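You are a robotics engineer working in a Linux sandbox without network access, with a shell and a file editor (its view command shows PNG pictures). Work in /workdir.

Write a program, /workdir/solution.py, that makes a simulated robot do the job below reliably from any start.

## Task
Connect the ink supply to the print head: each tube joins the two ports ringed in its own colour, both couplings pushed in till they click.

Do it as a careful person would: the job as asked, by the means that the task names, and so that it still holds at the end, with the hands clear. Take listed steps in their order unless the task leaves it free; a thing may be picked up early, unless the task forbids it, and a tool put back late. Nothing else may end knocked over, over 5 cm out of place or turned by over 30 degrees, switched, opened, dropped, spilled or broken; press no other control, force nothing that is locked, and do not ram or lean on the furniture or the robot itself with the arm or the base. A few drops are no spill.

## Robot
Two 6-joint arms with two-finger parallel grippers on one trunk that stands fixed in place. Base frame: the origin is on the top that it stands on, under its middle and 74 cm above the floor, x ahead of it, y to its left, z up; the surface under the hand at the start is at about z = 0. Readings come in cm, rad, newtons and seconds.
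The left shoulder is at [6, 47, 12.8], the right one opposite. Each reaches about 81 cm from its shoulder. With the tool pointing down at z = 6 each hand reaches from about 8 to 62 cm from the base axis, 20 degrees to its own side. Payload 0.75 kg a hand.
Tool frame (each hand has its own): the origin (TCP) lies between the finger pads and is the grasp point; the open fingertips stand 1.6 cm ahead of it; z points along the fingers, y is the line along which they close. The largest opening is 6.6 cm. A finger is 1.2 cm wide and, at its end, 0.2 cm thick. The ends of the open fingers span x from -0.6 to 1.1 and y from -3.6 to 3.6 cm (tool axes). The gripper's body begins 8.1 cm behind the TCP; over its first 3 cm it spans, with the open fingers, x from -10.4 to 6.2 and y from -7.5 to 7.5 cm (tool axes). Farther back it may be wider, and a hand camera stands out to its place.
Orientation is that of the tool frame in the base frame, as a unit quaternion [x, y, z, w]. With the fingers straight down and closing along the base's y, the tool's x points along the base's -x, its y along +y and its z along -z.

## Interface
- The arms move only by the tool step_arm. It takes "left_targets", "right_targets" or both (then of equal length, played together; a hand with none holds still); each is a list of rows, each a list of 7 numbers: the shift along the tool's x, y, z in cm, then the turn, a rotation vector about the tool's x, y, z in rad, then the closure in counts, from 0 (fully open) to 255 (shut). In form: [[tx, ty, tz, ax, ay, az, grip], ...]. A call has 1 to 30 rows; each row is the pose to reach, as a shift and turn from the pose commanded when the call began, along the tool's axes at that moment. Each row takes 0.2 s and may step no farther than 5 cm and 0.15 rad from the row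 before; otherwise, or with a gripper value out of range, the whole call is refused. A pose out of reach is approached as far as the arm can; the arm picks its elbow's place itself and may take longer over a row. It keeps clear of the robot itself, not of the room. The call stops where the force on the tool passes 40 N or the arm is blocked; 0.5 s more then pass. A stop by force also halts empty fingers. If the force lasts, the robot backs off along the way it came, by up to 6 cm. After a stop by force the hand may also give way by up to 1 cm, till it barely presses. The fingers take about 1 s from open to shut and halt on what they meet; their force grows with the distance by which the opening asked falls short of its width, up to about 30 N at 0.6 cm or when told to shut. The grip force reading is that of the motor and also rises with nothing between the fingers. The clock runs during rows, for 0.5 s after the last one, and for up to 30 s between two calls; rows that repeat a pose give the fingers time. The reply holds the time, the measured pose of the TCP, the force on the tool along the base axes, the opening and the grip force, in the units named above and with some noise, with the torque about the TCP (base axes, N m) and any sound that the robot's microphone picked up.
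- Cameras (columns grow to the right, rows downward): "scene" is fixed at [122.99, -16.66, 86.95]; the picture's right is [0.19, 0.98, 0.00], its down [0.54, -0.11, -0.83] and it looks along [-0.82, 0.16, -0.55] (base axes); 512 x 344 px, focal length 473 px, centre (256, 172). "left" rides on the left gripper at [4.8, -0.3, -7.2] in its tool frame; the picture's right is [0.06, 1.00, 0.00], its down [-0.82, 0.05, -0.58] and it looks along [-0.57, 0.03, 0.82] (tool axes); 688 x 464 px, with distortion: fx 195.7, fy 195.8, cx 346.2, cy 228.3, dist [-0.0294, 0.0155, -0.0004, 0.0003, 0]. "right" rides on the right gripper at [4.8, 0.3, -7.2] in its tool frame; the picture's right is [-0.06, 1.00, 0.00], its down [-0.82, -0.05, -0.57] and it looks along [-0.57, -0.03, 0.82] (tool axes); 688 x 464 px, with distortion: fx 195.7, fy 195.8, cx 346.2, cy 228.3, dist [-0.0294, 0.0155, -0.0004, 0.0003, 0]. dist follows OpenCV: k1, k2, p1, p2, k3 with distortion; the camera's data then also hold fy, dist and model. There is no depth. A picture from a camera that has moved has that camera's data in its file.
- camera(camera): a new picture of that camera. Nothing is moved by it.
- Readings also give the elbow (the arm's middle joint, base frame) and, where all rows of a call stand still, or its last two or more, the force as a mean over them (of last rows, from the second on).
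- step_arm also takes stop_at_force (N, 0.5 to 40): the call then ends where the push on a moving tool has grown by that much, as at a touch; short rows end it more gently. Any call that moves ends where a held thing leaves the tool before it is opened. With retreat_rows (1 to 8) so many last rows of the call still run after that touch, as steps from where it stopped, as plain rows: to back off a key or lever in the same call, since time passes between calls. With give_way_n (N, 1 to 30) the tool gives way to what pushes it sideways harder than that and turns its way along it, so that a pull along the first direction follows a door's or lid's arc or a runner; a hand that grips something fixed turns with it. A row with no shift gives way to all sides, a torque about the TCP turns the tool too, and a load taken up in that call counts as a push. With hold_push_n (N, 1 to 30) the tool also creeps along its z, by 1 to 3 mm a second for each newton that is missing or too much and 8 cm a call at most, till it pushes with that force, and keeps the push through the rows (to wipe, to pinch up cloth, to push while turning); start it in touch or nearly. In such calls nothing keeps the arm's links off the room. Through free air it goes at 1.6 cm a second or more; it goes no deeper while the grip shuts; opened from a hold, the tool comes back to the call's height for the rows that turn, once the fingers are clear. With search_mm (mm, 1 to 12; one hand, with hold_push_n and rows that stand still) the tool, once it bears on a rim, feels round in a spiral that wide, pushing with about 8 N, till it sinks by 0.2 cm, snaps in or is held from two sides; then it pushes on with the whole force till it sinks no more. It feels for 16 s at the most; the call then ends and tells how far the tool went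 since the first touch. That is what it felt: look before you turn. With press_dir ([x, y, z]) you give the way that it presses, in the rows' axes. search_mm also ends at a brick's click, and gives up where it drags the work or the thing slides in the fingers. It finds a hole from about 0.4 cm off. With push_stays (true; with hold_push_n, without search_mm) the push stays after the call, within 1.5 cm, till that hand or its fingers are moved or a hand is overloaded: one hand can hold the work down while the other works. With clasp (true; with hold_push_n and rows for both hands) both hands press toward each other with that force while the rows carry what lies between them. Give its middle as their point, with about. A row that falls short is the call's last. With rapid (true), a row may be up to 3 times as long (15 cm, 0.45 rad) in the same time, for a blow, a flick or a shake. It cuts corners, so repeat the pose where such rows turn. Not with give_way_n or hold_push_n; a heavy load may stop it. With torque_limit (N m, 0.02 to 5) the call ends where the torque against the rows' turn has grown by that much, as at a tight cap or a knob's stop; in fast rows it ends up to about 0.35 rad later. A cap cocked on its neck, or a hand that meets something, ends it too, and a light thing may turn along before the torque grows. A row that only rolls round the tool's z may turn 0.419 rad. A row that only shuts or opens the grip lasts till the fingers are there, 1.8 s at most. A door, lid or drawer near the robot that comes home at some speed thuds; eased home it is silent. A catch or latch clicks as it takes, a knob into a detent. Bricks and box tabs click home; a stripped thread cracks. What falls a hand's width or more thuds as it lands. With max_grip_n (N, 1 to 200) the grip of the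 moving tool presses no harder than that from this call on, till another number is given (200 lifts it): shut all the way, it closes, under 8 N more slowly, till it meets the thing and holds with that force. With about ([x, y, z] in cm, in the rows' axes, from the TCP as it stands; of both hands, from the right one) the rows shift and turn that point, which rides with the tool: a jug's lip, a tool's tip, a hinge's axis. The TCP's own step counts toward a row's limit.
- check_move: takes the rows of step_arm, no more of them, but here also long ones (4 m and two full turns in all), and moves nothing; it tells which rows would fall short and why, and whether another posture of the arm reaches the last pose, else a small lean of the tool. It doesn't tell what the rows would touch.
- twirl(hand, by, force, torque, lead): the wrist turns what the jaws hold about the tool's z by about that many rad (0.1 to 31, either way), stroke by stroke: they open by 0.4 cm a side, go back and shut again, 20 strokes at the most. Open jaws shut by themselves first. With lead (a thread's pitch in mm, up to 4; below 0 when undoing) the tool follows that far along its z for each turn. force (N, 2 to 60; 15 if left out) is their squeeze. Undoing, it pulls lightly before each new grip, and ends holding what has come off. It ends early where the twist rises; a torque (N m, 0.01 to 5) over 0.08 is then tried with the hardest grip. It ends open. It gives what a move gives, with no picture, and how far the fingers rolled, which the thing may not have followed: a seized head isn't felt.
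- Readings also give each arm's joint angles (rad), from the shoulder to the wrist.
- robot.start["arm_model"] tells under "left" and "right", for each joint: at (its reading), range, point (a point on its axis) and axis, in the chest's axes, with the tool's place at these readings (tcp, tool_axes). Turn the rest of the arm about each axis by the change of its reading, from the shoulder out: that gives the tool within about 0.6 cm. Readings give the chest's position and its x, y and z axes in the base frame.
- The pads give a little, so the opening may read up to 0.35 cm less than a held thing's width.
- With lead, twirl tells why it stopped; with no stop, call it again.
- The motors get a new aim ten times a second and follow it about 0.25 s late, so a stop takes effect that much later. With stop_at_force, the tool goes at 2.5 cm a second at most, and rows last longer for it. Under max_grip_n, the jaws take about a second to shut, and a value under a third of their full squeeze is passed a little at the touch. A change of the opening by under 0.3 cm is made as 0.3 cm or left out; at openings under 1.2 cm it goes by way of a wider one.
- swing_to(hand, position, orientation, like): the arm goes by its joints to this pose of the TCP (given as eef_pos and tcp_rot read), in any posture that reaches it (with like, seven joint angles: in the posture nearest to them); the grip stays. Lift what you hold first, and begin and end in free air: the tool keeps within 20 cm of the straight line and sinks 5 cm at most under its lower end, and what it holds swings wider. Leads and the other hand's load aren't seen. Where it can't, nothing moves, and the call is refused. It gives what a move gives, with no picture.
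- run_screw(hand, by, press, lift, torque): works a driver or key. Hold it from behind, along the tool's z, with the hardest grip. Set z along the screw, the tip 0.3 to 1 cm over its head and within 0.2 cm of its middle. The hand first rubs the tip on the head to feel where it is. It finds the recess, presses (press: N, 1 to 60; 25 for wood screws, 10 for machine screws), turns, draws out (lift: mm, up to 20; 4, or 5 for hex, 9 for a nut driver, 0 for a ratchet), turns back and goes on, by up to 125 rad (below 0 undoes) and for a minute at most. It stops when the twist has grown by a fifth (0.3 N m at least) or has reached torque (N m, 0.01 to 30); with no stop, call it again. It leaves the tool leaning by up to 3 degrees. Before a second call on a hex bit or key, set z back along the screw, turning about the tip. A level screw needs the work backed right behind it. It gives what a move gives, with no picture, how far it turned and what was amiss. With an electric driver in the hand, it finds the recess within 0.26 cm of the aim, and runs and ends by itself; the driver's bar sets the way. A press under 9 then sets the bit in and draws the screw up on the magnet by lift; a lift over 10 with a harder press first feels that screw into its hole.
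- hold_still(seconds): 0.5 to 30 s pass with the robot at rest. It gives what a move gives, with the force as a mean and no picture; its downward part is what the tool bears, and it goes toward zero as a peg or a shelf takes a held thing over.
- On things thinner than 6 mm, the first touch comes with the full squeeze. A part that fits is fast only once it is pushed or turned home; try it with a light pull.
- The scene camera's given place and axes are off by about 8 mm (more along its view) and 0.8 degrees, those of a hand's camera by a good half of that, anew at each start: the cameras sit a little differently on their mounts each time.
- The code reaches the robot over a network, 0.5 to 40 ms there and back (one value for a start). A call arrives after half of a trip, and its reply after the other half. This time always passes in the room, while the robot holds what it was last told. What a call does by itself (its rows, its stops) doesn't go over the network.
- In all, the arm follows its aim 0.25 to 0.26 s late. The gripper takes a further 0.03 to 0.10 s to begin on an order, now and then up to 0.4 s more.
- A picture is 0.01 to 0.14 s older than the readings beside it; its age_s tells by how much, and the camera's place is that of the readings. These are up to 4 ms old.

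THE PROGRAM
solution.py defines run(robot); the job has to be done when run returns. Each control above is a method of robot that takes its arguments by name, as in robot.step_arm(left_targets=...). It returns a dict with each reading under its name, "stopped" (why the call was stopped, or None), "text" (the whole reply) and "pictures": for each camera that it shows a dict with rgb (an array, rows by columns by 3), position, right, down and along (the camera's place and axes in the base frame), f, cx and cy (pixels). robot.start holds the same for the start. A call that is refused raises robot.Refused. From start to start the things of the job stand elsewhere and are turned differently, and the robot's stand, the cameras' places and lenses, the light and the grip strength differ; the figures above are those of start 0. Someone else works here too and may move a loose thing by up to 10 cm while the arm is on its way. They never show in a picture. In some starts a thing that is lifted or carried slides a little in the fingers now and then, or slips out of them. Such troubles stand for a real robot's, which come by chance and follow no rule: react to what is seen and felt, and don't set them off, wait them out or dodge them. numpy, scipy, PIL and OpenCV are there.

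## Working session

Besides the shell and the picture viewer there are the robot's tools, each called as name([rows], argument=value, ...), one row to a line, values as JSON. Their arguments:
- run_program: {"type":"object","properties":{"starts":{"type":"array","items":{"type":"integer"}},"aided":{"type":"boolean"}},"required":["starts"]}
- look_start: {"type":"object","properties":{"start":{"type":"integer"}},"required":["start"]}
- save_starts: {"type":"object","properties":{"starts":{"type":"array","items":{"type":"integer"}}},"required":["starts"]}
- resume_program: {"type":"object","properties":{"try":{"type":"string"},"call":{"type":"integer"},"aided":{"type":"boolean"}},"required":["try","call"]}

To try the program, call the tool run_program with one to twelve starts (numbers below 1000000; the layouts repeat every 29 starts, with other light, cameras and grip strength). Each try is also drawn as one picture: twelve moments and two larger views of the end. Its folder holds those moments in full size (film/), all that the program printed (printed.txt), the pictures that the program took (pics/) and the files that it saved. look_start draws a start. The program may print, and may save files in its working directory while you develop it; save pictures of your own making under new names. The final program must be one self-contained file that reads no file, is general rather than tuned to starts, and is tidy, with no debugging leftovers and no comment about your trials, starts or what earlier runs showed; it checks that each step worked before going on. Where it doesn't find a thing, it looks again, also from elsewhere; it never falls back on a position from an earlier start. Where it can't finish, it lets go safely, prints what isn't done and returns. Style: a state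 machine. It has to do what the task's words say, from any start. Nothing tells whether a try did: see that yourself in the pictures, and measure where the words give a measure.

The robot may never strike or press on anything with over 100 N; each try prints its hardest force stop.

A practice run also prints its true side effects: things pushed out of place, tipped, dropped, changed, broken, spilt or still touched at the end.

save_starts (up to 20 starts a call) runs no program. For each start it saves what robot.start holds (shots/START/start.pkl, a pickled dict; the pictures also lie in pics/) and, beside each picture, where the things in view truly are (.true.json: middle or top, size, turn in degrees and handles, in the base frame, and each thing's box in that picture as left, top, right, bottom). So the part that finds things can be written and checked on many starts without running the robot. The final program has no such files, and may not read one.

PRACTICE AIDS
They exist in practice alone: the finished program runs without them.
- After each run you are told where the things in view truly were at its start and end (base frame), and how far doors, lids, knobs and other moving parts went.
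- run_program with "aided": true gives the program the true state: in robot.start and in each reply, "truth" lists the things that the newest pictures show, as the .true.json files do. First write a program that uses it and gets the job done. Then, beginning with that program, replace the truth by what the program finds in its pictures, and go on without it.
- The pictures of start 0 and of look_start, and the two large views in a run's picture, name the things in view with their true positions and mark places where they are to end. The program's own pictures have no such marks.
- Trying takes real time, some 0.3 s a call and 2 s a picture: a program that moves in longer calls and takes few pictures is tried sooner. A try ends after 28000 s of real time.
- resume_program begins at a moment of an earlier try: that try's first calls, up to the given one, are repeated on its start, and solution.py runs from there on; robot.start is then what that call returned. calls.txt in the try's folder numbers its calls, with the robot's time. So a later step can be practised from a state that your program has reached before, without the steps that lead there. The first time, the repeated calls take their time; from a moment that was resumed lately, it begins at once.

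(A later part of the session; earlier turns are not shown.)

View /workdir/v/e1.png

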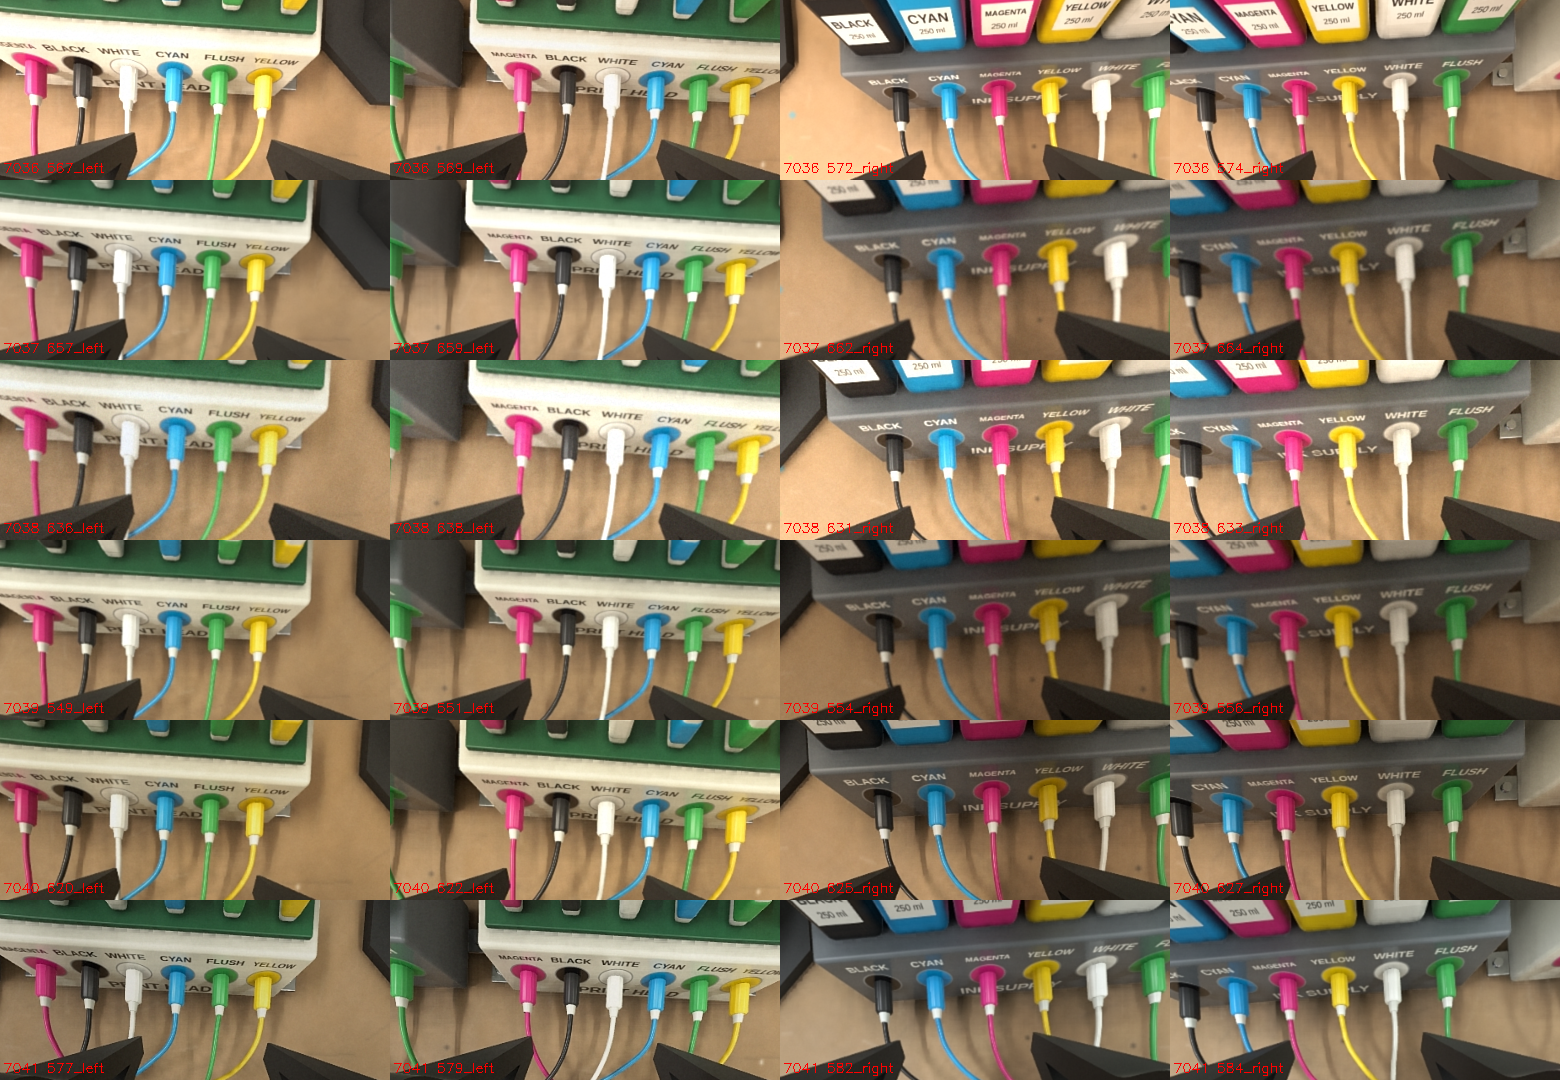

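View /workdir/v/e2.png

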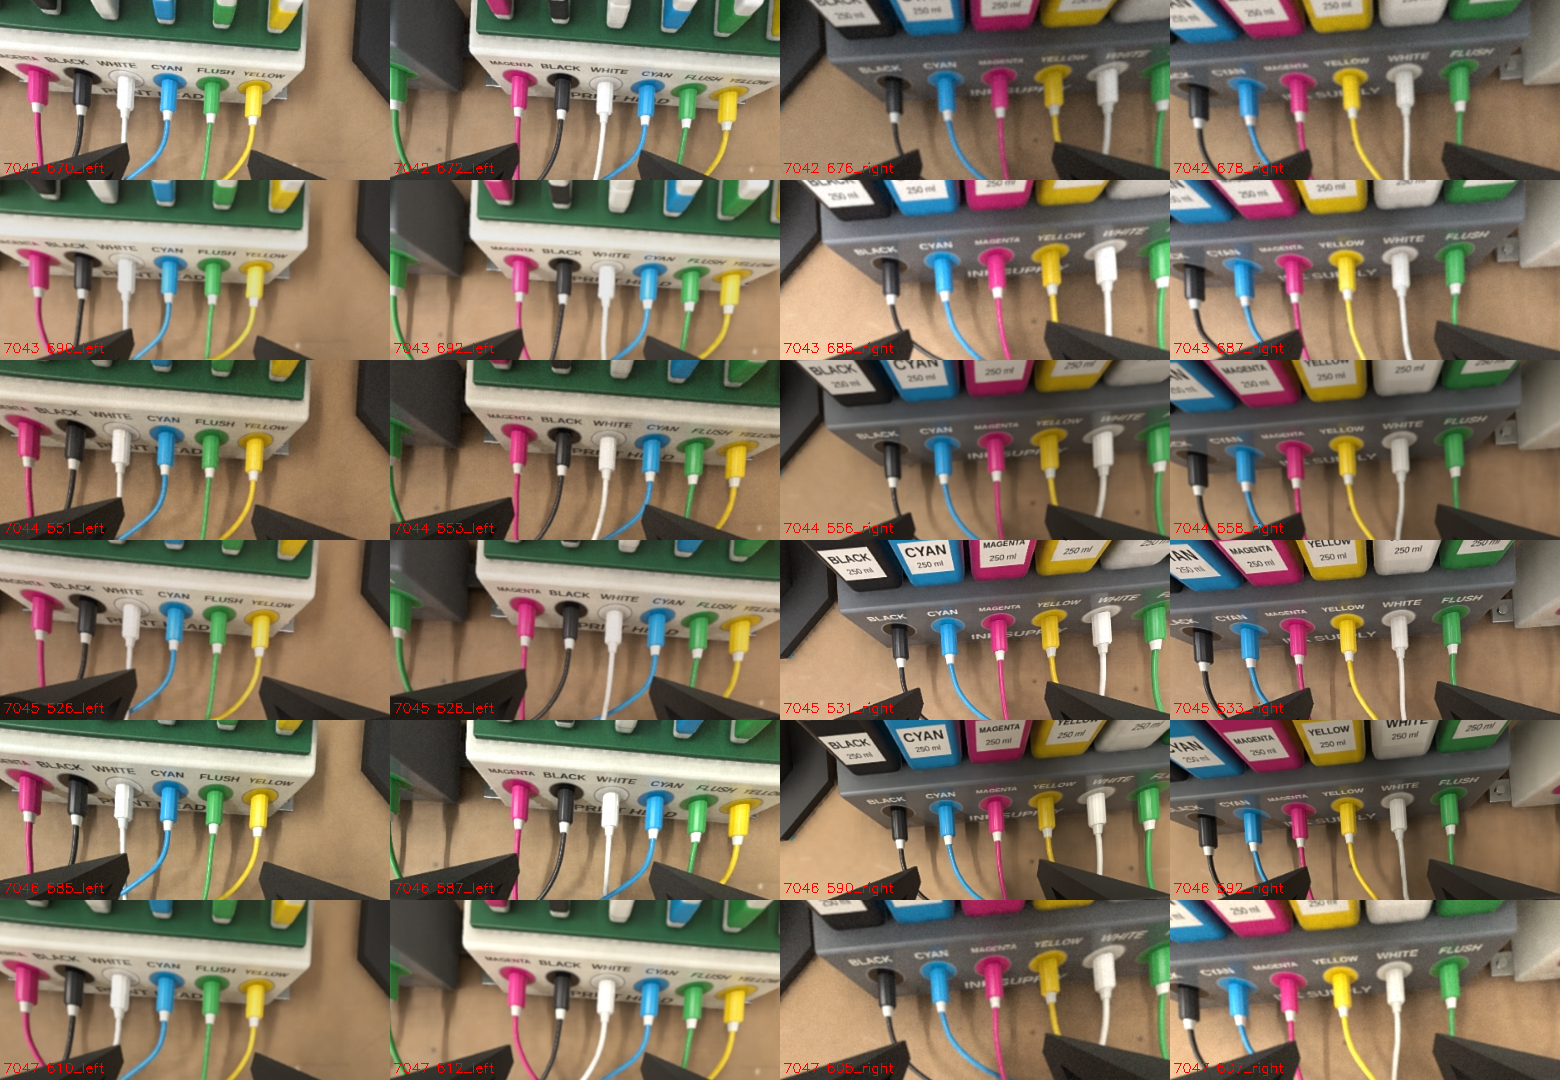

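run_program(starts=[7048,7049,7050,7051,7052,7053,7054,7055,7056,7057,7058,7059])

```text
start 7048: the program ran to its end; ended at 726 s after 548 calls; force stops 0; side effects: none; picture: runs/051_start7048/film.png
truly, at the start (base frame, cm): yellow ink tube middle [42.8, 3.1, 0.3]; yellow coupling middle [43.6, -23.2, 0.7], turned -178.0 degrees; yellow coupling middle [42.1, 29.4, 0.7], turned 2.0 degrees; black ink tube middle [39.9, -4.7, 0.3]; black coupling middle [40.4, -31.0, 0.7], turned -179.0 degrees; black coupling middle [39.5, 21.6, 0.7], turned 1.0 degrees; green ink tube middle [32.8, 10.1, 0.3]; green coupling middle [33.1, -16.1, 0.7], turned -179.0 degrees; green coupling middle [32.5, 36.4, 0.7], turned -178.0 degrees; pink ink tube middle [25.6, -5.5, 0.4]; pink coupling middle [31.5, -30.3, 0.7], turned -3.0 degrees; pink coupling middle [17.1, 19.1, 0.7], turned -171.0 degrees; white ink tube middle [28.8, 3.2, 0.5]; white coupling middle [24.1, -20.7, 0.7], turned 140.0 degrees; white coupling middle [19.1, 25.7, 0.7], turned 45.0 degrees; blue ink tube middle [22.8, 6.4, 0.3]
truly, at the end (base frame, cm): yellow ink tube middle [26.6, 4.9, 2.9]; yellow coupling middle [17.2, -14.2, 4.0], turned -61.0 degrees; yellow coupling middle [17.2, 24.5, 4.0], turned 91.0 degrees; black ink tube middle [27.2, -9.1, 2.6]; black coupling middle [17.2, -27.8, 4.0], turned 91.0 degrees; black coupling middle [17.2, 9.3, 4.0], turned 92.0 degrees; green ink tube middle [29.6, 7.4, 1.8]; green coupling middle [17.2, -5.3, 4.0], turned 117.0 degrees; green coupling middle [17.2, 20.7, 4.0], turned 89.0 degrees; pink ink tube middle [29.6, -5.9, 1.7]; pink coupling middle [17.2, -18.8, 4.0], turned -92.0 degrees; pink coupling middle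 [17.2, 5.5, 4.0], turned -90.0 degrees; white ink tube middle [29.9, 1.3, 1.7]; white coupling middle [17.2, -9.8, 4.0], turned -92.0 degrees; white coupling middle [17.2, 13.1, 4.0], turned 87.0 degrees; blue ink tube middle [25.4, -3.2, 1.7]

start 7049: the program ran to its end; ended at 855 s after 662 calls; force stops 0; side effects: none; picture: runs/051_start7049/film.png
truly, at the start (base frame, cm): yellow ink tube middle [37.3, 11.7, 0.3]; yellow coupling middle [46.9, -12.6, 0.7], turned 26.0 degrees; yellow coupling middle [32.4, 37.0, 0.7], turned 178.0 degrees; black ink tube middle [39.7, 5.8, 0.4]; black coupling middle [37.6, -20.2, 0.7], turned 180.0 degrees; black coupling middle [39.3, 31.8, 0.7], turned 13.0 degrees; green ink tube middle [37.6, 2.1, 0.3]; green coupling middle [41.2, -22.7, 0.7], turned 167.0 degrees; green coupling middle [33.7, 26.9, 0.7], turned 45.0 degrees; pink ink tube middle [25.2, -7.9, 0.4]; pink coupling middle [30.2, -33.6, 0.7], turned 8.0 degrees; pink coupling middle [17.5, 17.1, 0.7], turned -158.0 degrees; white ink tube middle [25.4, 9.9, 0.4]; white coupling middle [23.9, -16.1, 0.7], turned 152.0 degrees; white coupling middle [24.0, 36.2, 0.7], turned 3.0 degrees; blue ink tube middle [21.4, 0.5, 0.3]
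truly, at the end (base frame, cm): yellow ink tube middle [26.8, 5.4, 2.6]; yellow coupling middle [17.2, -14.3, 4.0], turned 90.0 degrees; yellow coupling middle [17.2, 24.5, 4.0], turned 88.0 degrees; black ink tube middle [27.1, -9.1, 2.2]; black coupling middle [17.2, -27.7, 4.0], turned 94.0 degrees; black coupling middle [17.2, 9.3, 4.0], turned 87.0 degrees; green ink tube middle [28.2, 6.2, 2.0]; green coupling middle [17.2, -5.3, 4.0], turned 92.0 degrees; green coupling middle [17.2, 20.7, 4.0], turned -86.0 degrees; pink ink tube middle [29.6, -6.3, 1.5]; pink coupling middle [17.2, -18.8, 4.0], turned 91.0 degrees; pink coupling middle [17.2, 5.5, 4.0], turned 89.0 degrees; white ink tube middle [29.8, 1.8, 1.5]; white coupling middle [17.2, -9.8, 4.0], turned -96.0 degrees; white coupling middle [17.2, 13.1, 4.0], turned 89.0 degrees; blue ink tube middle [25.5, -3.2, 1.6]

start 7050: the program ran to its end; ended at 767 s after 578 calls; force stops 0; side effects: none; picture: runs/051_start7050/film.png
truly, at the start (base frame, cm): yellow ink tube middle [39.4, 12.1, 0.3]; yellow coupling middle [41.2, -14.1, 0.7], turned -176.0 degrees; yellow coupling middle [37.7, 38.3, 0.7], turned 4.0 degrees; black ink tube middle [39.7, -9.6, 0.3]; black coupling middle [41.4, -35.8, 0.7], turned -176.0 degrees; black coupling middle [38.2, 16.6, 0.7], turned 3.0 degrees; green ink tube middle [33.0, 11.7, 0.3]; green coupling middle [35.1, -13.9, 0.7], turned 170.0 degrees; green coupling middle [32.0, 37.3, 0.7], turned 165.0 degrees; pink ink tube middle [31.7, 0.7, 0.4]; pink coupling middle [33.0, -25.3, 0.7], turned 11.0 degrees; pink coupling middle [33.2, 26.8, 0.7], turned 179.0 degrees; white ink tube middle [25.8, 8.5, 0.3]; white coupling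 middle [29.3, -17.6, 0.7], turned 1.0 degrees; white coupling middle [22.2, 34.5, 0.7], turned 7.0 degrees; blue ink tube middle [23.1, -5.3, 0.3]
truly, at the end (base frame, cm): yellow ink tube middle [26.5, 5.0, 2.8]; yellow coupling middle [17.2, -14.2, 4.0], turned 93.0 degrees; yellow coupling middle [17.2, 24.5, 4.0], turned 90.0 degrees; black ink tube middle [27.2, -9.1, 2.6]; black coupling middle [17.2, -27.8, 4.0], turned 91.0 degrees; black coupling middle [17.2, 9.3, 4.0], turned 86.0 degrees; green ink tube middle [29.6, 7.6, 1.8]; green coupling middle [17.2, -5.3, 4.0], turned 91.0 degrees; green coupling middle [17.3, 20.7, 3.9], turned 52.0 degrees; pink ink tube middle [29.7, -6.6, 1.7]; pink coupling middle [17.2, -18.8, 4.0], turned -94.0 degrees; pink coupling middle [17.2, 5.5, 4.0], turned -82.0 degrees; white ink tube middle [29.8, 2.0, 1.6]; white coupling middle [17.2, -9.8, 4.0], turned -112.0 degrees; white coupling middle [17.2, 13.1, 4.0], turned 90.0 degrees; blue ink tube middle [25.4, -3.1, 1.6]

start 7051: the program ran to its end; ended at 661 s after 498 calls; force stops 0; side effects: none; picture: runs/051_start7051/film.png
truly, at the start (base frame, cm): yellow ink tube middle [41.7, 6.3, 0.3]; yellow coupling middle [42.9, -20.0, 0.7], turned -177.0 degrees; yellow coupling middle [40.6, 32.5, 0.7], turned 2.0 degrees; black ink tube middle [34.5, -13.6, 0.3]; black coupling middle [31.4, -39.2, 0.7], turned -176.0 degrees; black coupling middle [38.7, 12.1, 0.7], turned 3.0 degrees; green ink tube middle [34.0, 6.7, 0.5]; green coupling middle [37.5, -19.0, 0.7], turned -163.0 degrees; green coupling middle [34.4, 32.9, 0.7], turned 3.0 degrees; pink ink tube middle [31.2, -2.5, 0.4]; pink coupling middle [34.9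, -28.2, 0.7], turned -170.0 degrees; pink coupling middle [30.5, 23.7, 0.7], turned 3.0 degrees; white ink tube middle [26.4, 12.1, 0.3]; white coupling middle [27.3, -14.1, 0.7], turned -9.0 degrees; white coupling middle [25.4, 38.4, 0.7], turned 2.0 degrees; blue ink tube middle [24.5, -6.5, 0.3]
truly, at the end (base frame, cm): yellow ink tube middle [26.5, 5.1, 2.8]; yellow coupling middle [17.2, -14.3, 4.0], turned 88.0 degrees; yellow coupling middle [17.2, 24.5, 4.0], turned 88.0 degrees; black ink tube middle [27.2, -9.2, 2.5]; black coupling middle [17.2, -27.7, 4.0], turned -156.0 degrees; black coupling middle [17.2, 9.3, 4.0], turned 85.0 degrees; green ink tube middle [29.5, 6.9, 1.8]; green coupling middle [17.2, -5.3, 4.0], turned 93.0 degrees; green coupling middle [17.2, 20.7, 4.0], turned -80.0 degrees; pink ink tube middle [29.7, -6.4, 1.6]; pink coupling middle [17.2, -18.8, 4.0], turned 91.0 degrees; pink coupling middle [17.2, 5.5, 4.0], turned 89.0 degrees; white ink tube middle [29.8, 1.5, 1.6]; white coupling middle [17.2, -9.8, 4.0], turned -91.0 degrees; white coupling middle [17.2, 13.1, 4.0], turned -89.0 degrees; blue ink tube middle [25.5, -3.2, 1.6]

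start 7052: the program ran to its end; ended at 793 s after 601 calls; force stops 0; side effects: none; picture: runs/051_start7052/film.png
truly, at the start (base frame, cm): yellow ink tube middle [40.2, 4.8, 0.3]; yellow coupling middle [42.1, -21.3, 0.7], turned -175.0 degrees; yellow coupling middle [38.5, 31.0, 0.7], turned 2.0 degrees; black ink tube middle [37.5, -4.5, 0.4]; black coupling middle [34.5, -30.6, 0.7], turned -5.0 degrees; black coupling middle [40.4, 21.6, 0.7], turned 128.0 degrees; green ink tube middle [33.2, 5.1, 0.3]; green coupling middle [33.9, -21.2, 0.7], turned -177.0 degrees; green coupling middle [36.1, 31.0, 0.7], turned 165.0 degrees; pink ink tube middle [37.6, -2.5, 0.4]; pink coupling middle [41.8, -28.4, 0.7], turned 5.0 degrees; pink coupling middle [35.3, 23.5, 0.7], turned 176.0 degrees; white ink tube middle [30.1, 16.8, 0.3]; white coupling middle [31.9, -9.2, 0.7], turned 14.0 degrees; white coupling middle [31.8, 42.9, 0.7], turned -5.0 degrees; blue ink tube middle [26.5, 7.8, 0.3]
truly, at the end (base frame, cm): yellow ink tube middle [26.6, 5.0, 2.9]; yellow coupling middle [17.2, -14.2, 4.0], turned -159.0 degrees; yellow coupling middle [17.2, 24.5, 4.0], turned 91.0 degrees; black ink tube middle [27.3, -9.3, 2.5]; black coupling middle [17.2, -27.7, 4.0], turned 95.0 degrees; black coupling middle [17.2, 9.3, 4.0], turned 94.0 degrees; green ink tube middle [29.5, 7.9, 1.8]; green coupling middle [17.2, -5.2, 4.0], turned 91.0 degrees; green coupling middle [17.2, 20.7, 4.0], turned -88.0 degrees; pink ink tube middle [29.8, -6.4, 2.0]; pink coupling middle [17.2, -18.8, 4.0], turned 91.0 degrees; pink coupling middle [17.2, 5.5, 4.0], turned 90.0 degrees; white ink tube middle [29.8, 2.0, 1.6]; white coupling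 middle [17.2, -9.8, 4.0], turned -158.0 degrees; white coupling middle [17.2, 13.1, 4.0], turned 89.0 degrees; blue ink tube middle [25.4, -3.2, 1.6]

start 7053: the program ran to its end; ended at 954 s after 712 calls; force stops 0; side effects: none; picture: runs/051_start7053/film.png
truly, at the start (base frame, cm): yellow ink tube middle [33.0, 12.0, 0.4]; yellow coupling middle [29.3, -13.9, 0.8], turned 151.0 degrees; yellow coupling middle [33.7, 38.2, 0.7], turned 4.0 degrees; black ink tube middle [38.1, 3.7, 0.3]; black coupling middle [38.4, -22.5, 0.7], turned -179.0 degrees; black coupling middle [37.9, 30.0, 0.7], turned 0.0 degrees; green ink tube middle [21.4, 13.3, 0.3]; green coupling middle [21.2, -12.9, 0.7], turned 180.0 degrees; green coupling middle [21.7, 39.6, 0.7], turned 180.0 degrees; pink ink tube middle [29.4, -4.6, 0.4]; pink coupling middle [33.1, -30.2, 0.7], turned 179.0 degrees; pink coupling middle [29.3, 20.7, 0.7], turned -14.0 degrees; white ink tube middle [27.9, 4.8, 0.3]; white coupling middle [25.8, -21.3, 0.7], turned -16.0 degrees; white coupling middle [29.0, 31.1, 0.7], turned 176.0 degrees; blue ink tube middle [25.3, -4.2, 0.4]
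truly, at the end (base frame, cm): yellow ink tube middle [26.5, 4.7, 1.8]; yellow coupling middle [17.2, -14.2, 4.0], turned -124.0 degrees; yellow coupling middle [17.3, 24.4, 4.0], turned 85.0 degrees; black ink tube middle [27.2, -9.2, 2.7]; black coupling middle [17.2, -27.8, 4.0], turned 89.0 degrees; black coupling middle [17.2, 9.3, 4.0], turned 85.0 degrees; green ink tube middle [27.0, 3.3, 2.0]; green coupling middle [17.2, -5.3, 4.0], turned 91.0 degrees; green coupling middle [17.2, 20.7, 4.0], turned -79.0 degrees; pink ink tube middle [29.9, -6.9, 1.8]; pink coupling middle [17.2, -18.8, 4.0], turned 90.0 degrees; pink coupling middle [17.2, 5.5, 3.9], turned 89.0 degrees; white ink tube middle [29.9, 1.4, 1.7]; white coupling middle [17.2, -9.8, 4.0], turned 92.0 degrees; white coupling middle [17.2, 13.1, 4.0], turned 89.0 degrees; blue ink tube middle [25.2, -2.6, 1.6]

start 7054: the program ran to its end; ended at 748 s after 554 calls; force stops 0; side effects: none; picture: runs/051_start7054/film.png
truly, at the start (base frame, cm): yellow ink tube middle [41.6, 11.8, 0.3]; yellow coupling middle [41.3, -14.5, 0.7], turned 180.0 degrees; yellow coupling middle [42.0, 38.1, 0.7], turned -1.0 degrees; black ink tube middle [39.6, -0.2, 0.3]; black coupling middle [38.6, -26.5, 0.7], turned 178.0 degrees; black coupling middle [40.4, 26.1, 0.7], turned -1.0 degrees; green ink tube middle [34.1, 10.8, 0.4]; green coupling middle [31.2, -15.2, 0.7], turned 2.0 degrees; green coupling middle [34.9, 37.0, 0.7], turned 178.0 degrees; pink ink tube middle [33.0, -7.0, 0.3]; pink coupling middle [35.7, -32.9, 0.7], turned 178.0 degrees; pink coupling middle [31.3, 18.9, 0.7], turned 176.0 degrees; white ink tube middle [21.6, 17.1, 0.3]; white coupling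 middle [21.6, -9.2, 0.7], turned 0.0 degrees; white coupling middle [21.5, 43.4, 0.7], turned -1.0 degrees; blue ink tube middle [22.9, 6.1, 0.3]
truly, at the end (base frame, cm): yellow ink tube middle [26.6, 5.1, 2.8]; yellow coupling middle [17.2, -14.3, 3.9], turned 103.0 degrees; yellow coupling middle [17.2, 24.5, 4.0], turned 89.0 degrees; black ink tube middle [27.1, -9.3, 2.4]; black coupling middle [17.2, -27.7, 4.0], turned 125.0 degrees; black coupling middle [17.2, 9.3, 4.0], turned 89.0 degrees; green ink tube middle [29.4, 6.7, 1.7]; green coupling middle [17.2, -5.3, 4.0], turned -91.0 degrees; green coupling middle [17.2, 20.7, 4.0], turned 76.0 degrees; pink ink tube middle [29.7, -6.3, 1.7]; pink coupling middle [17.2, -18.7, 4.0], turned 92.0 degrees; pink coupling middle [17.2, 5.5, 4.0], turned -58.0 degrees; white ink tube middle [29.9, 1.9, 1.6]; white coupling middle [17.2, -9.8, 4.0], turned 90.0 degrees; white coupling middle [17.2, 13.1, 4.0], turned 87.0 degrees; blue ink tube middle [25.5, -3.2, 1.7]

start 7055: the program ran to its end; ended at 775 s after 594 calls; force stops 0; side effects: none; picture: runs/051_start7055/film.png
truly, at the start (base frame, cm): yellow ink tube middle [41.9, 5.9, 0.3]; yellow coupling middle [41.6, -20.4, 0.7], turned 180.0 degrees; yellow coupling middle [42.1, 32.1, 0.7], turned 0.0 degrees; black ink tube middle [33.9, -5.7, 0.4]; black coupling middle [30.4, -31.4, 0.7], turned -176.0 degrees; black coupling middle [40.6, 19.6, 0.7], turned -11.0 degrees; green ink tube middle [33.8, 14.6, 0.4]; green coupling middle [30.5, -11.3, 0.7], turned 165.0 degrees; green coupling middle [35.2, 40.8, 0.7], turned -3.0 degrees; pink ink tube middle [33.7, 0.3, 0.3]; pink coupling middle [37.7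, -25.6, 0.7], turned 2.0 degrees; pink coupling middle [30.2, 26.2, 0.7], turned -175.0 degrees; white ink tube middle [27.1, 10.8, 0.3]; white coupling middle [29.1, -15.4, 0.7], turned -4.0 degrees; white coupling middle [25.1, 37.0, 0.7], turned 4.0 degrees; blue ink tube middle [22.6, 3.6, 0.3]
truly, at the end (base frame, cm): yellow ink tube middle [26.8, 10.3, 2.5]; yellow coupling middle [17.2, -9.2, 4.0], turned 86.0 degrees; yellow coupling middle [17.3, 29.5, 3.9], turned 47.0 degrees; black ink tube middle [27.2, -4.2, 2.2]; black coupling middle [17.2, -22.7, 4.0], turned 100.0 degrees; black coupling middle [17.2, 14.3, 4.0], turned 89.0 degrees; green ink tube middle [28.3, 11.1, 2.2]; green coupling middle [17.2, -0.3, 4.0], turned -92.0 degrees; green coupling middle [17.2, 25.7, 4.0], turned -98.0 degrees; pink ink tube middle [29.7, -1.7, 1.7]; pink coupling middle [17.2, -13.8, 4.0], turned 95.0 degrees; pink coupling middle [17.2, 10.5, 4.0], turned -40.0 degrees; white ink tube middle [29.8, 6.6, 1.5]; white coupling middle [17.2, -4.8, 4.0], turned 111.0 degrees; white coupling middle [17.2, 18.1, 4.0], turned 89.0 degrees; blue ink tube middle [25.4, 1.9, 1.7]

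start 7056: the program ran to its end; ended at 757 s after 580 calls; force stops 1, the hardest at 93 N; side effects: none; picture: runs/051_start7056/film.png
truly, at the start (base frame, cm): yellow ink tube middle [38.7, 10.9, 0.3]; yellow coupling middle [42.1, -14.7, 0.7], turned 174.0 degrees; yellow coupling middle [35.7, 36.4, 0.7], turned -9.0 degrees; black ink tube middle [38.1, -4.7, 0.4]; black coupling middle [38.8, -30.8, 0.7], turned -178.0 degrees; black coupling middle [43.6, 20.1, 0.7], turned 93.0 degrees; green ink tube middle [24.4, 11.1, 0.4]; green coupling middle [18.0, -13.8, 0.7], turned 153.0 degrees; green coupling middle [24.1, 37.1, 0.7], turned 6.0 degrees; pink ink tube middle [33.4, -5.8, 0.3]; pink coupling middle [34.4, -32.1, 0.7], turned 2.0 degrees; pink coupling middle [32.2, 20.5, 0.7], turned -177.0 degrees; white ink tube middle [29.3, 6.4, 0.3]; white coupling middle [29.8, -19.8, 0.7], turned -166.0 degrees; white coupling middle [28.9, 32.7, 0.7], turned 1.0 degrees; blue ink tube middle [22.6, 1.3, 0.3]
truly, at the end (base frame, cm): yellow ink tube middle [26.5, 5.2, 2.8]; yellow coupling middle [17.2, -14.2, 4.0], turned 85.0 degrees; yellow coupling middle [17.2, 24.5, 4.0], turned -84.0 degrees; black ink tube middle [27.2, -9.1, 2.5]; black coupling middle [17.2, -27.7, 4.0], turned 79.0 degrees; black coupling middle [17.2, 9.3, 4.0], turned 87.0 degrees; green ink tube middle [29.4, 7.1, 1.6]; green coupling middle [17.2, -5.3, 4.0], turned 89.0 degrees; green coupling middle [17.2, 20.7, 4.0], turned -54.0 degrees; pink ink tube middle [29.7, -7.1, 1.7]; pink coupling middle [17.2, -18.8, 4.0], turned -93.0 degrees; pink coupling middle [17.2, 5.5, 4.0], turned 88.0 degrees; white ink tube middle [29.8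, 1.3, 1.7]; white coupling middle [17.2, -9.8, 4.0], turned 90.0 degrees; white coupling middle [17.2, 13.1, 4.0], turned 88.0 degrees; blue ink tube middle [25.2, -3.1, 2.0]

start 7057: the program ran to its end; ended at 771 s after 577 calls; force stops 0; side effects: none; picture: runs/051_start7057/film.png
truly, at the start (base frame, cm): yellow ink tube middle [41.0, 13.3, 0.3]; yellow coupling middle [43.4, -12.9, 0.7], turned -174.0 degrees; yellow coupling middle [38.6, 39.5, 0.7], turned 6.0 degrees; black ink tube middle [31.2, -9.9, 0.4]; black coupling middle [30.6, -35.2, 0.7], turned 169.0 degrees; black coupling middle [20.6, 12.4, 0.7], turned 53.0 degrees; green ink tube middle [32.3, 8.6, 0.4]; green coupling middle [38.8, -16.2, 0.7], turned -159.0 degrees; green coupling middle [30.1, 34.6, 0.7], turned 10.0 degrees; pink ink tube middle [36.4, -1.5, 0.3]; pink coupling middle [36.2, -27.8, 0.7], turned -178.0 degrees; pink coupling middle [37.9, 24.6, 0.7], turned -3.0 degrees; white ink tube middle [27.0, 4.2, 0.5]; white coupling middle [17.3, -19.9, 0.7], turned 139.0 degrees; white coupling middle [34.8, 29.2, 0.7], turned -9.0 degrees; blue ink tube middle [22.4, -5.1, 0.3]
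truly, at the end (base frame, cm): yellow ink tube middle [26.6, 5.4, 3.0]; yellow coupling middle [17.2, -14.3, 4.0], turned 87.0 degrees; yellow coupling middle [17.2, 24.5, 4.0], turned 88.0 degrees; black ink tube middle [27.0, -9.1, 2.0]; black coupling middle [17.2, -27.7, 4.0], turned 108.0 degrees; black coupling middle [17.2, 9.3, 4.0], turned 89.0 degrees; green ink tube middle [29.1, 6.1, 1.7]; green coupling middle [17.2, -5.3, 4.0], turned -89.0 degrees; green coupling middle [17.2, 20.7, 4.0], turned -89.0 degrees; pink ink tube middle [29.8, -6.9, 1.9]; pink coupling middle [17.2, -18.8, 4.0], turned 94.0 degrees; pink coupling middle [17.2, 5.5, 4.0], turned 96.0 degrees; white ink tube middle [29.5, 1.1, 1.8]; white coupling middle [17.4, -9.8, 3.9], turned 154.0 degrees; white coupling middle [17.2, 13.1, 4.0], turned 90.0 degrees; blue ink tube middle [25.4, -3.2, 1.7]

start 7058: the program ran to its end; ended at 677 s after 526 calls; force stops 0; side effects: none; picture: runs/051_start7058/film.png
truly, at the start (base frame, cm): yellow ink tube middle [42.1, -1.0, 0.3]; yellow coupling middle [42.2, -27.2, 0.7], turned -180.0 degrees; yellow coupling middle [42.2, 25.3, 0.7], turned 0.0 degrees; black ink tube middle [38.0, -2.1, 0.3]; black coupling middle [37.9, -28.4, 0.7], turned 180.0 degrees; black coupling middle [38.3, 24.2, 0.7], turned -1.0 degrees; green ink tube middle [35.8, 10.9, 0.3]; green coupling middle [34.8, -15.3, 0.7], turned 178.0 degrees; green coupling middle [36.7, 37.2, 0.7], turned 179.0 degrees; pink ink tube middle [30.8, 4.7, 0.3]; pink coupling middle [30.6, -21.6, 0.7], turned 0.0 degrees; pink coupling middle [30.8, 30.9, 0.7], turned 180.0 degrees; white ink tube middle [21.2, 10.8, 0.3]; white coupling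 middle [22.5, -15.4, 0.7], turned -164.0 degrees; white coupling middle [19.9, 37.1, 0.7], turned 2.0 degrees; blue ink tube middle [25.4, -1.7, 0.3]
truly, at the end (base frame, cm): yellow ink tube middle [26.6, 5.1, 3.0]; yellow coupling middle [17.2, -14.3, 4.0], turned 82.0 degrees; yellow coupling middle [17.2, 24.5, 4.0], turned 93.0 degrees; black ink tube middle [27.1, -9.2, 2.6]; black coupling middle [17.2, -27.8, 4.0], turned -101.0 degrees; black coupling middle [17.2, 9.3, 4.0], turned 91.0 degrees; green ink tube middle [29.5, 6.8, 1.9]; green coupling middle [17.2, -5.3, 4.0], turned 88.0 degrees; green coupling middle [17.2, 20.7, 4.0], turned 89.0 degrees; pink ink tube middle [29.7, -6.6, 1.7]; pink coupling middle [17.2, -18.8, 4.0], turned -96.0 degrees; pink coupling middle [17.2, 5.5, 4.0], turned 89.0 degrees; white ink tube middle [29.9, 1.6, 1.6]; white coupling middle [17.2, -9.8, 4.0], turned 94.0 degrees; white coupling middle [17.3, 13.1, 4.0], turned 112.0 degrees; blue ink tube middle [25.4, -3.3, 1.7]

start 7059: the program ran to its end; ended at 693 s after 528 calls; force stops 0; side effects: none; picture: runs/051_start7059/film.png
truly, at the start (base frame, cm): yellow ink tube middle [41.7, 7.9, 0.3]; yellow coupling middle [42.8, -18.4, 0.7], turned -177.0 degrees; yellow coupling middle [40.6, 34.2, 0.7], turned 2.0 degrees; black ink tube middle [41.0, -2.4, 0.3]; black coupling middle [42.5, -28.6, 0.7], turned -177.0 degrees; black coupling middle [39.7, 23.8, 0.7], turned -174.0 degrees; green ink tube middle [24.5, 10.5, 0.3]; green coupling middle [18.6, -15.0, 0.8], turned -9.0 degrees; green coupling middle [27.9, 36.5, 0.7], turned 172.0 degrees; pink ink tube middle [34.9, -6.1, 0.3]; pink coupling middle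 [37.0, -32.3, 0.7], turned 5.0 degrees; pink coupling middle [32.7, 20.1, 0.7], turned -175.0 degrees; white ink tube middle [19.8, 4.7, 0.3]; white coupling middle [17.2, -20.9, 0.7], turned 157.0 degrees; white coupling middle [18.2, 30.9, 0.7], turned 5.0 degrees; blue ink tube middle [23.6, -6.3, 0.4]
truly, at the end (base frame, cm): yellow ink tube middle [26.6, 5.1, 2.9]; yellow coupling middle [17.2, -14.3, 4.0], turned 91.0 degrees; yellow coupling middle [17.2, 24.5, 4.0], turned -84.0 degrees; black ink tube middle [27.2, -9.3, 2.7]; black coupling middle [17.2, -27.8, 4.0], turned -98.0 degrees; black coupling middle [17.2, 9.3, 4.0], turned 92.0 degrees; green ink tube middle [27.4, 5.0, 1.6]; green coupling middle [17.2, -5.3, 4.0], turned 92.0 degrees; green coupling middle [17.2, 20.7, 4.0], turned 90.0 degrees; pink ink tube middle [29.7, -6.4, 1.8]; pink coupling middle [17.2, -18.8, 4.0], turned 93.0 degrees; pink coupling middle [17.2, 5.5, 4.0], turned -84.0 degrees; white ink tube middle [29.3, 1.3, 1.6]; white coupling middle [17.2, -9.8, 4.0], turned 90.0 degrees; white coupling middle [17.2, 13.1, 4.0], turned 90.0 degrees; blue ink tube middle [25.7, -2.8, 1.7]
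```

```bash
cd /workdir; for r in runs/051_start*; do echo -n "$r $(wc -c < $r/printed.txt); "; done; echo; grep -v "step_arm$\|camera$" runs/051_start7056/calls.txt | head; ls runs/051_start7056/film; cat dev/sheet.py; cat src/b_arm.py
```

```text
runs/051_start7048 0; runs/051_start7049 0; runs/051_start7050 0; runs/051_start7051 0; runs/051_start7052 0; runs/051_start7053 0; runs/051_start7054 0; runs/051_start7055 0; runs/051_start7056 0; runs/051_start7057 0; runs/051_start7058 0; runs/051_start7059 0; 
00_0s.png
01_36s.png
02_63s.png
03_97s.png
04_128s.png
05_181s.png
06_226s.png
07_320s.png
08_404s.png
09_555s.png
10_649s.png
11_757s.png
import sys,glob,json,cv2,numpy as np
# sheet.py run t0 t1 cols scale [maxz] : hand pictures of a run between two times
run,t0,t1,cols,sc=sys.argv[1],float(sys.argv[2]),float(sys.argv[3]),int(sys.argv[4]),float(sys.argv[5]); mz=float(sys.argv[6]) if len(sys.argv)>6 else 99
calls=[l.split() for l in open(f'/workdir/runs/{run}/calls.txt') if 'camera' in l]
fs=sorted((f for f in glob.glob(f'/workdir/runs/{run}/pics/*.png') if not f.split('/')[-1].startswith('000')),key=lambda f:int(f.split('/')[-1].split('_')[0]))
T=[]
for c,f in zip(calls,fs):
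    t=float(c[1]); p=json.load(open(f[:-3]+'json'))['position']
    if t0<=t<=t1 and p[2]<mz:
        im=cv2.resize(cv2.imread(f)[:340,110:580],None,fx=sc,fy=sc,interpolation=cv2.INTER_AREA)
        cv2.putText(im,'%s t%.0f %s'%(c[0],t,np.round(p).astype(int)),(3,12),0,0.4,(0,0,255),1); T.append(im)
print(len(T))
while len(T)%cols: T.append(T[0]*0)
cv2.imwrite('/workdir/v/m.png',np.vstack([np.hstack(T[i:i+cols]) for i in range(0,len(T),cols)]))


# ---------------------------------------------------------------- one arm

class Arm:
    """An arm with soft, sticking joints whose readings are off by constant angles.

    q holds the joint readings, q + offset the true angles and aim the commanded ones.
    A joint that moves trails its aim by sag + direction * slack; both are learnt.
    """

    STIFFNESS = np.array([50.0, 190.0, 160.0, 70.0, 55.0, 12.0])

    def __init__(self, robot, side):
        self.robot, self.side, self.sign = robot, side, SIDES[side]
        self.chain = Chain(robot.start['arm_model'][side], robot.start['chest position'])
        self.offset = np.zeros(6)
        self.floor = 0.0
        self.grip = 0
        self.clicked = False
        self.trail = np.array([[0, -4, 2, 0, 0, 0], [2.5, 12, 8.5, 4.5, 5.5, 3.5]]).T * 1e-3
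        self.trail_cov = np.array([np.diag([4e-3, 0.3 * s]) ** 2 for s in self.trail[:, 1]])
        self.read(robot.start)
        self.aim = self.q.copy()

    def read(self, reply):
        self.reply = reply
        self.clicked |= 'snap' in reply['text']
        angles = np.array(self.reading('joint angles'))[self.chain.joints]
        solved = self.chain.solve(np.array(self.reading('eef_pos')),
                                  quaternion_matrix(self.reading('tcp_rot')), angles)
        self.q = angles if solved is None else solved

    def reading(self, name):
        return self.reply[f'{self.side}_{name}']

    def pose(self):
        return self.chain.pose(self.q + self.offset)

    def posture(self, place, tool, seed=None):
        """Joint readings, within the limits, at which the tool truly has this pose."""
        if seed is None:
            seed = self.chain.rest.copy()
            wrist = place - 20 * tool[:, 2] - self.chain.points[0]
            rest_wrist = self.chain.points[4] - self.chain.points[0]
            seed[0] -= wrapped(np.arctan2(wrist[1], wrist[0])
                               - np.arctan2(rest_wrist[1], rest_wrist[0]))
            turn = self.chain.pose(seed)[1].T @ tool
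            seed[5] += np.arctan2(turn[1, 0] - turn[0, 1], turn[0, 0] + turn[1, 1])
        q = self.chain.solve(np.asarray(place, float), tool, seed + self.offset)
        if q is None:
            return None
        q = q - self.offset
        q[5] = wrapped(q[5])
        margin = np.array([0.05, 0.05, 0.2, 0.05, 0.03, 0.05])
        low, high = self.chain.limits.T
        return q if np.all((q > low + margin) & (q < high - margin)) and q[4] > 0.15 else None

    def send(self, aims, **options):
        """Plays the aims as rows; returns why the arm was stopped, if it was."""
        rows = []
        for aim in aims:
            before = rows[-1] if rows else self.aim
            (p0, r0), (p1, r1) = self.chain.pose(before), self.chain.pose(aim)
            count = int(max(np.linalg.norm(p1 - p0) / 4.4, np.abs(aim - before).max() / 0.2,
                            np.linalg.norm(rotation_vector(r0.T @ r1)) / 0.135)) + 1
            rows += [before + (aim - before) * (k + 1) / count for k in range(count)]
        for first in range(0, len(rows), 30):
            place, tool = self.chain.pose(self.aim)
            batch = rows[first:first + 30]
            targets = [[*map(float, tool.T @ (p - place)), *map(float, rotation_vector(tool.T @ r)),
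                        self.grip] for p, r in map(self.chain.pose, batch)]
            self.read(self.robot.step_arm(**{f'{self.side}_targets': targets}, **options))
            reset = self.reply['stopped'] or 'now the measured one' in self.reply['text']
            self.aim = self.q.copy() if reset else batch[-1]
            trace(self)  #dbg
            if self.reply['stopped']:
                return self.reply['stopped']
        return None

    def lead(self, start, goal, otherwise):
        """By how much each aim has to lead for its joint to get from start to goal."""
        way = goal - start
        moving = self.trail[:, 0] + np.sign(way) * self.trail[:, 1]
        return np.where(np.abs(way) > 1.2e-3, moving, otherwise)

    def learn(self, moved, last_way):
        for j in range(6):
            self.trail_cov[j, 0, 0] += (3e-4 + 4e-3 * np.abs(moved).max()) ** 2
            if abs(moved[j]) > 2.5e-3 and abs(last_way[j]) > 2.5e-3:
                row = np.array([1.0, np.sign(last_way[j])])
                spread = self.trail_cov[j] @ row
                gain = spread / (row @ spread + 1.5e-3 ** 2)
                surprise = self.aim[j] - self.q[j] - row @ self.trail[j]
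                self.trail[j] += gain * np.clip(surprise, -0.01, 0.01)
                self.trail_cov[j] -= np.outer(gain, spread)

    def follow(self, postures, free=True, **options):
        """Goes through the postures and comes to rest in the last one, in spite of friction."""
        start, goal = self.q.copy(), postures[-1]
        before = postures[-2] if len(postures) > 1 else start
        lead = self.lead(before, goal, self.aim - start if len(postures) == 1 else self.trail[:, 0])
        ease = goal + (before - goal) * min(0.25, 0.015 / max(np.abs(goal - before).max(), 1e-9))
        aims = [q + self.trail[:, 0] for q in postures[:-2]] + [before + lead, ease + lead, goal + lead]
        stopped = self.send(aims, **options)
        if free and not stopped:
            self.learn(self.q - start, goal - before)
        return stopped

    def route(self, poses):
        """Postures that take the TCP on straight lines through the poses, or None."""
        postures = [self.q]
        for place, tool in poses:
            start = postures[-1]
            goal = self.posture(place, tool)
            if goal is None:
                return None
            origin, turn = self.chain.pose(start + self.offset)
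            count = int(max(np.linalg.norm(place - origin) / 4.0, np.abs(goal - start).max() / 0.11,
                            np.linalg.norm(rotation_vector(turn.T @ tool)) / 0.11)) + 1
            for k in range(1, count):
                between = start + (goal - start) * k / count
                q = self.posture(origin + (place - origin) * k / count,
                                 self.chain.pose(between + self.offset)[1], between)
                if q is not None:
                    postures.append(q)
            postures.append(goal)
        return postures[1:]

    def go(self, *poses, **options):
        """Moves through the poses (place, tool axes); tells whether it got to the end."""
        postures = self.route([(np.asarray(p, float), r) for p, r in poses])
        return postures is not None and not self.follow(postures, **options)

    def want_opening(self, opening):
        """The fingers go to this opening along with the next move."""
        self.grip = float(np.interp(opening, [0, 2.24, 3.8, OPEN], [255, 170, 110, 0]))

    def set_opening(self, opening):
        self.want_opening(opening)
        self.send([self.aim])

    def ease_off(self):
        """The aim at which the arm stays where it is without pressing."""
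        return self.q + self.trail[:, 0]

    def pressing(self, q, point, force, heading=None):
        """The aim at which the arm, standing at q, bears on the point with this force.

        It also overcomes the joints' friction along the heading, or else along the force.
        """
        heading = force if heading is None else heading
        jacobian = self.chain.jacobian(q + self.offset, point)
        way = np.linalg.solve(jacobian, np.r_[heading / np.linalg.norm(heading), 0, 0, 0])
        return (q + self.trail[:, 0] + self.trail[:, 1] * np.clip(way / 0.004, -1, 1)
                + jacobian[:3].T @ force / 100 / self.STIFFNESS)
```

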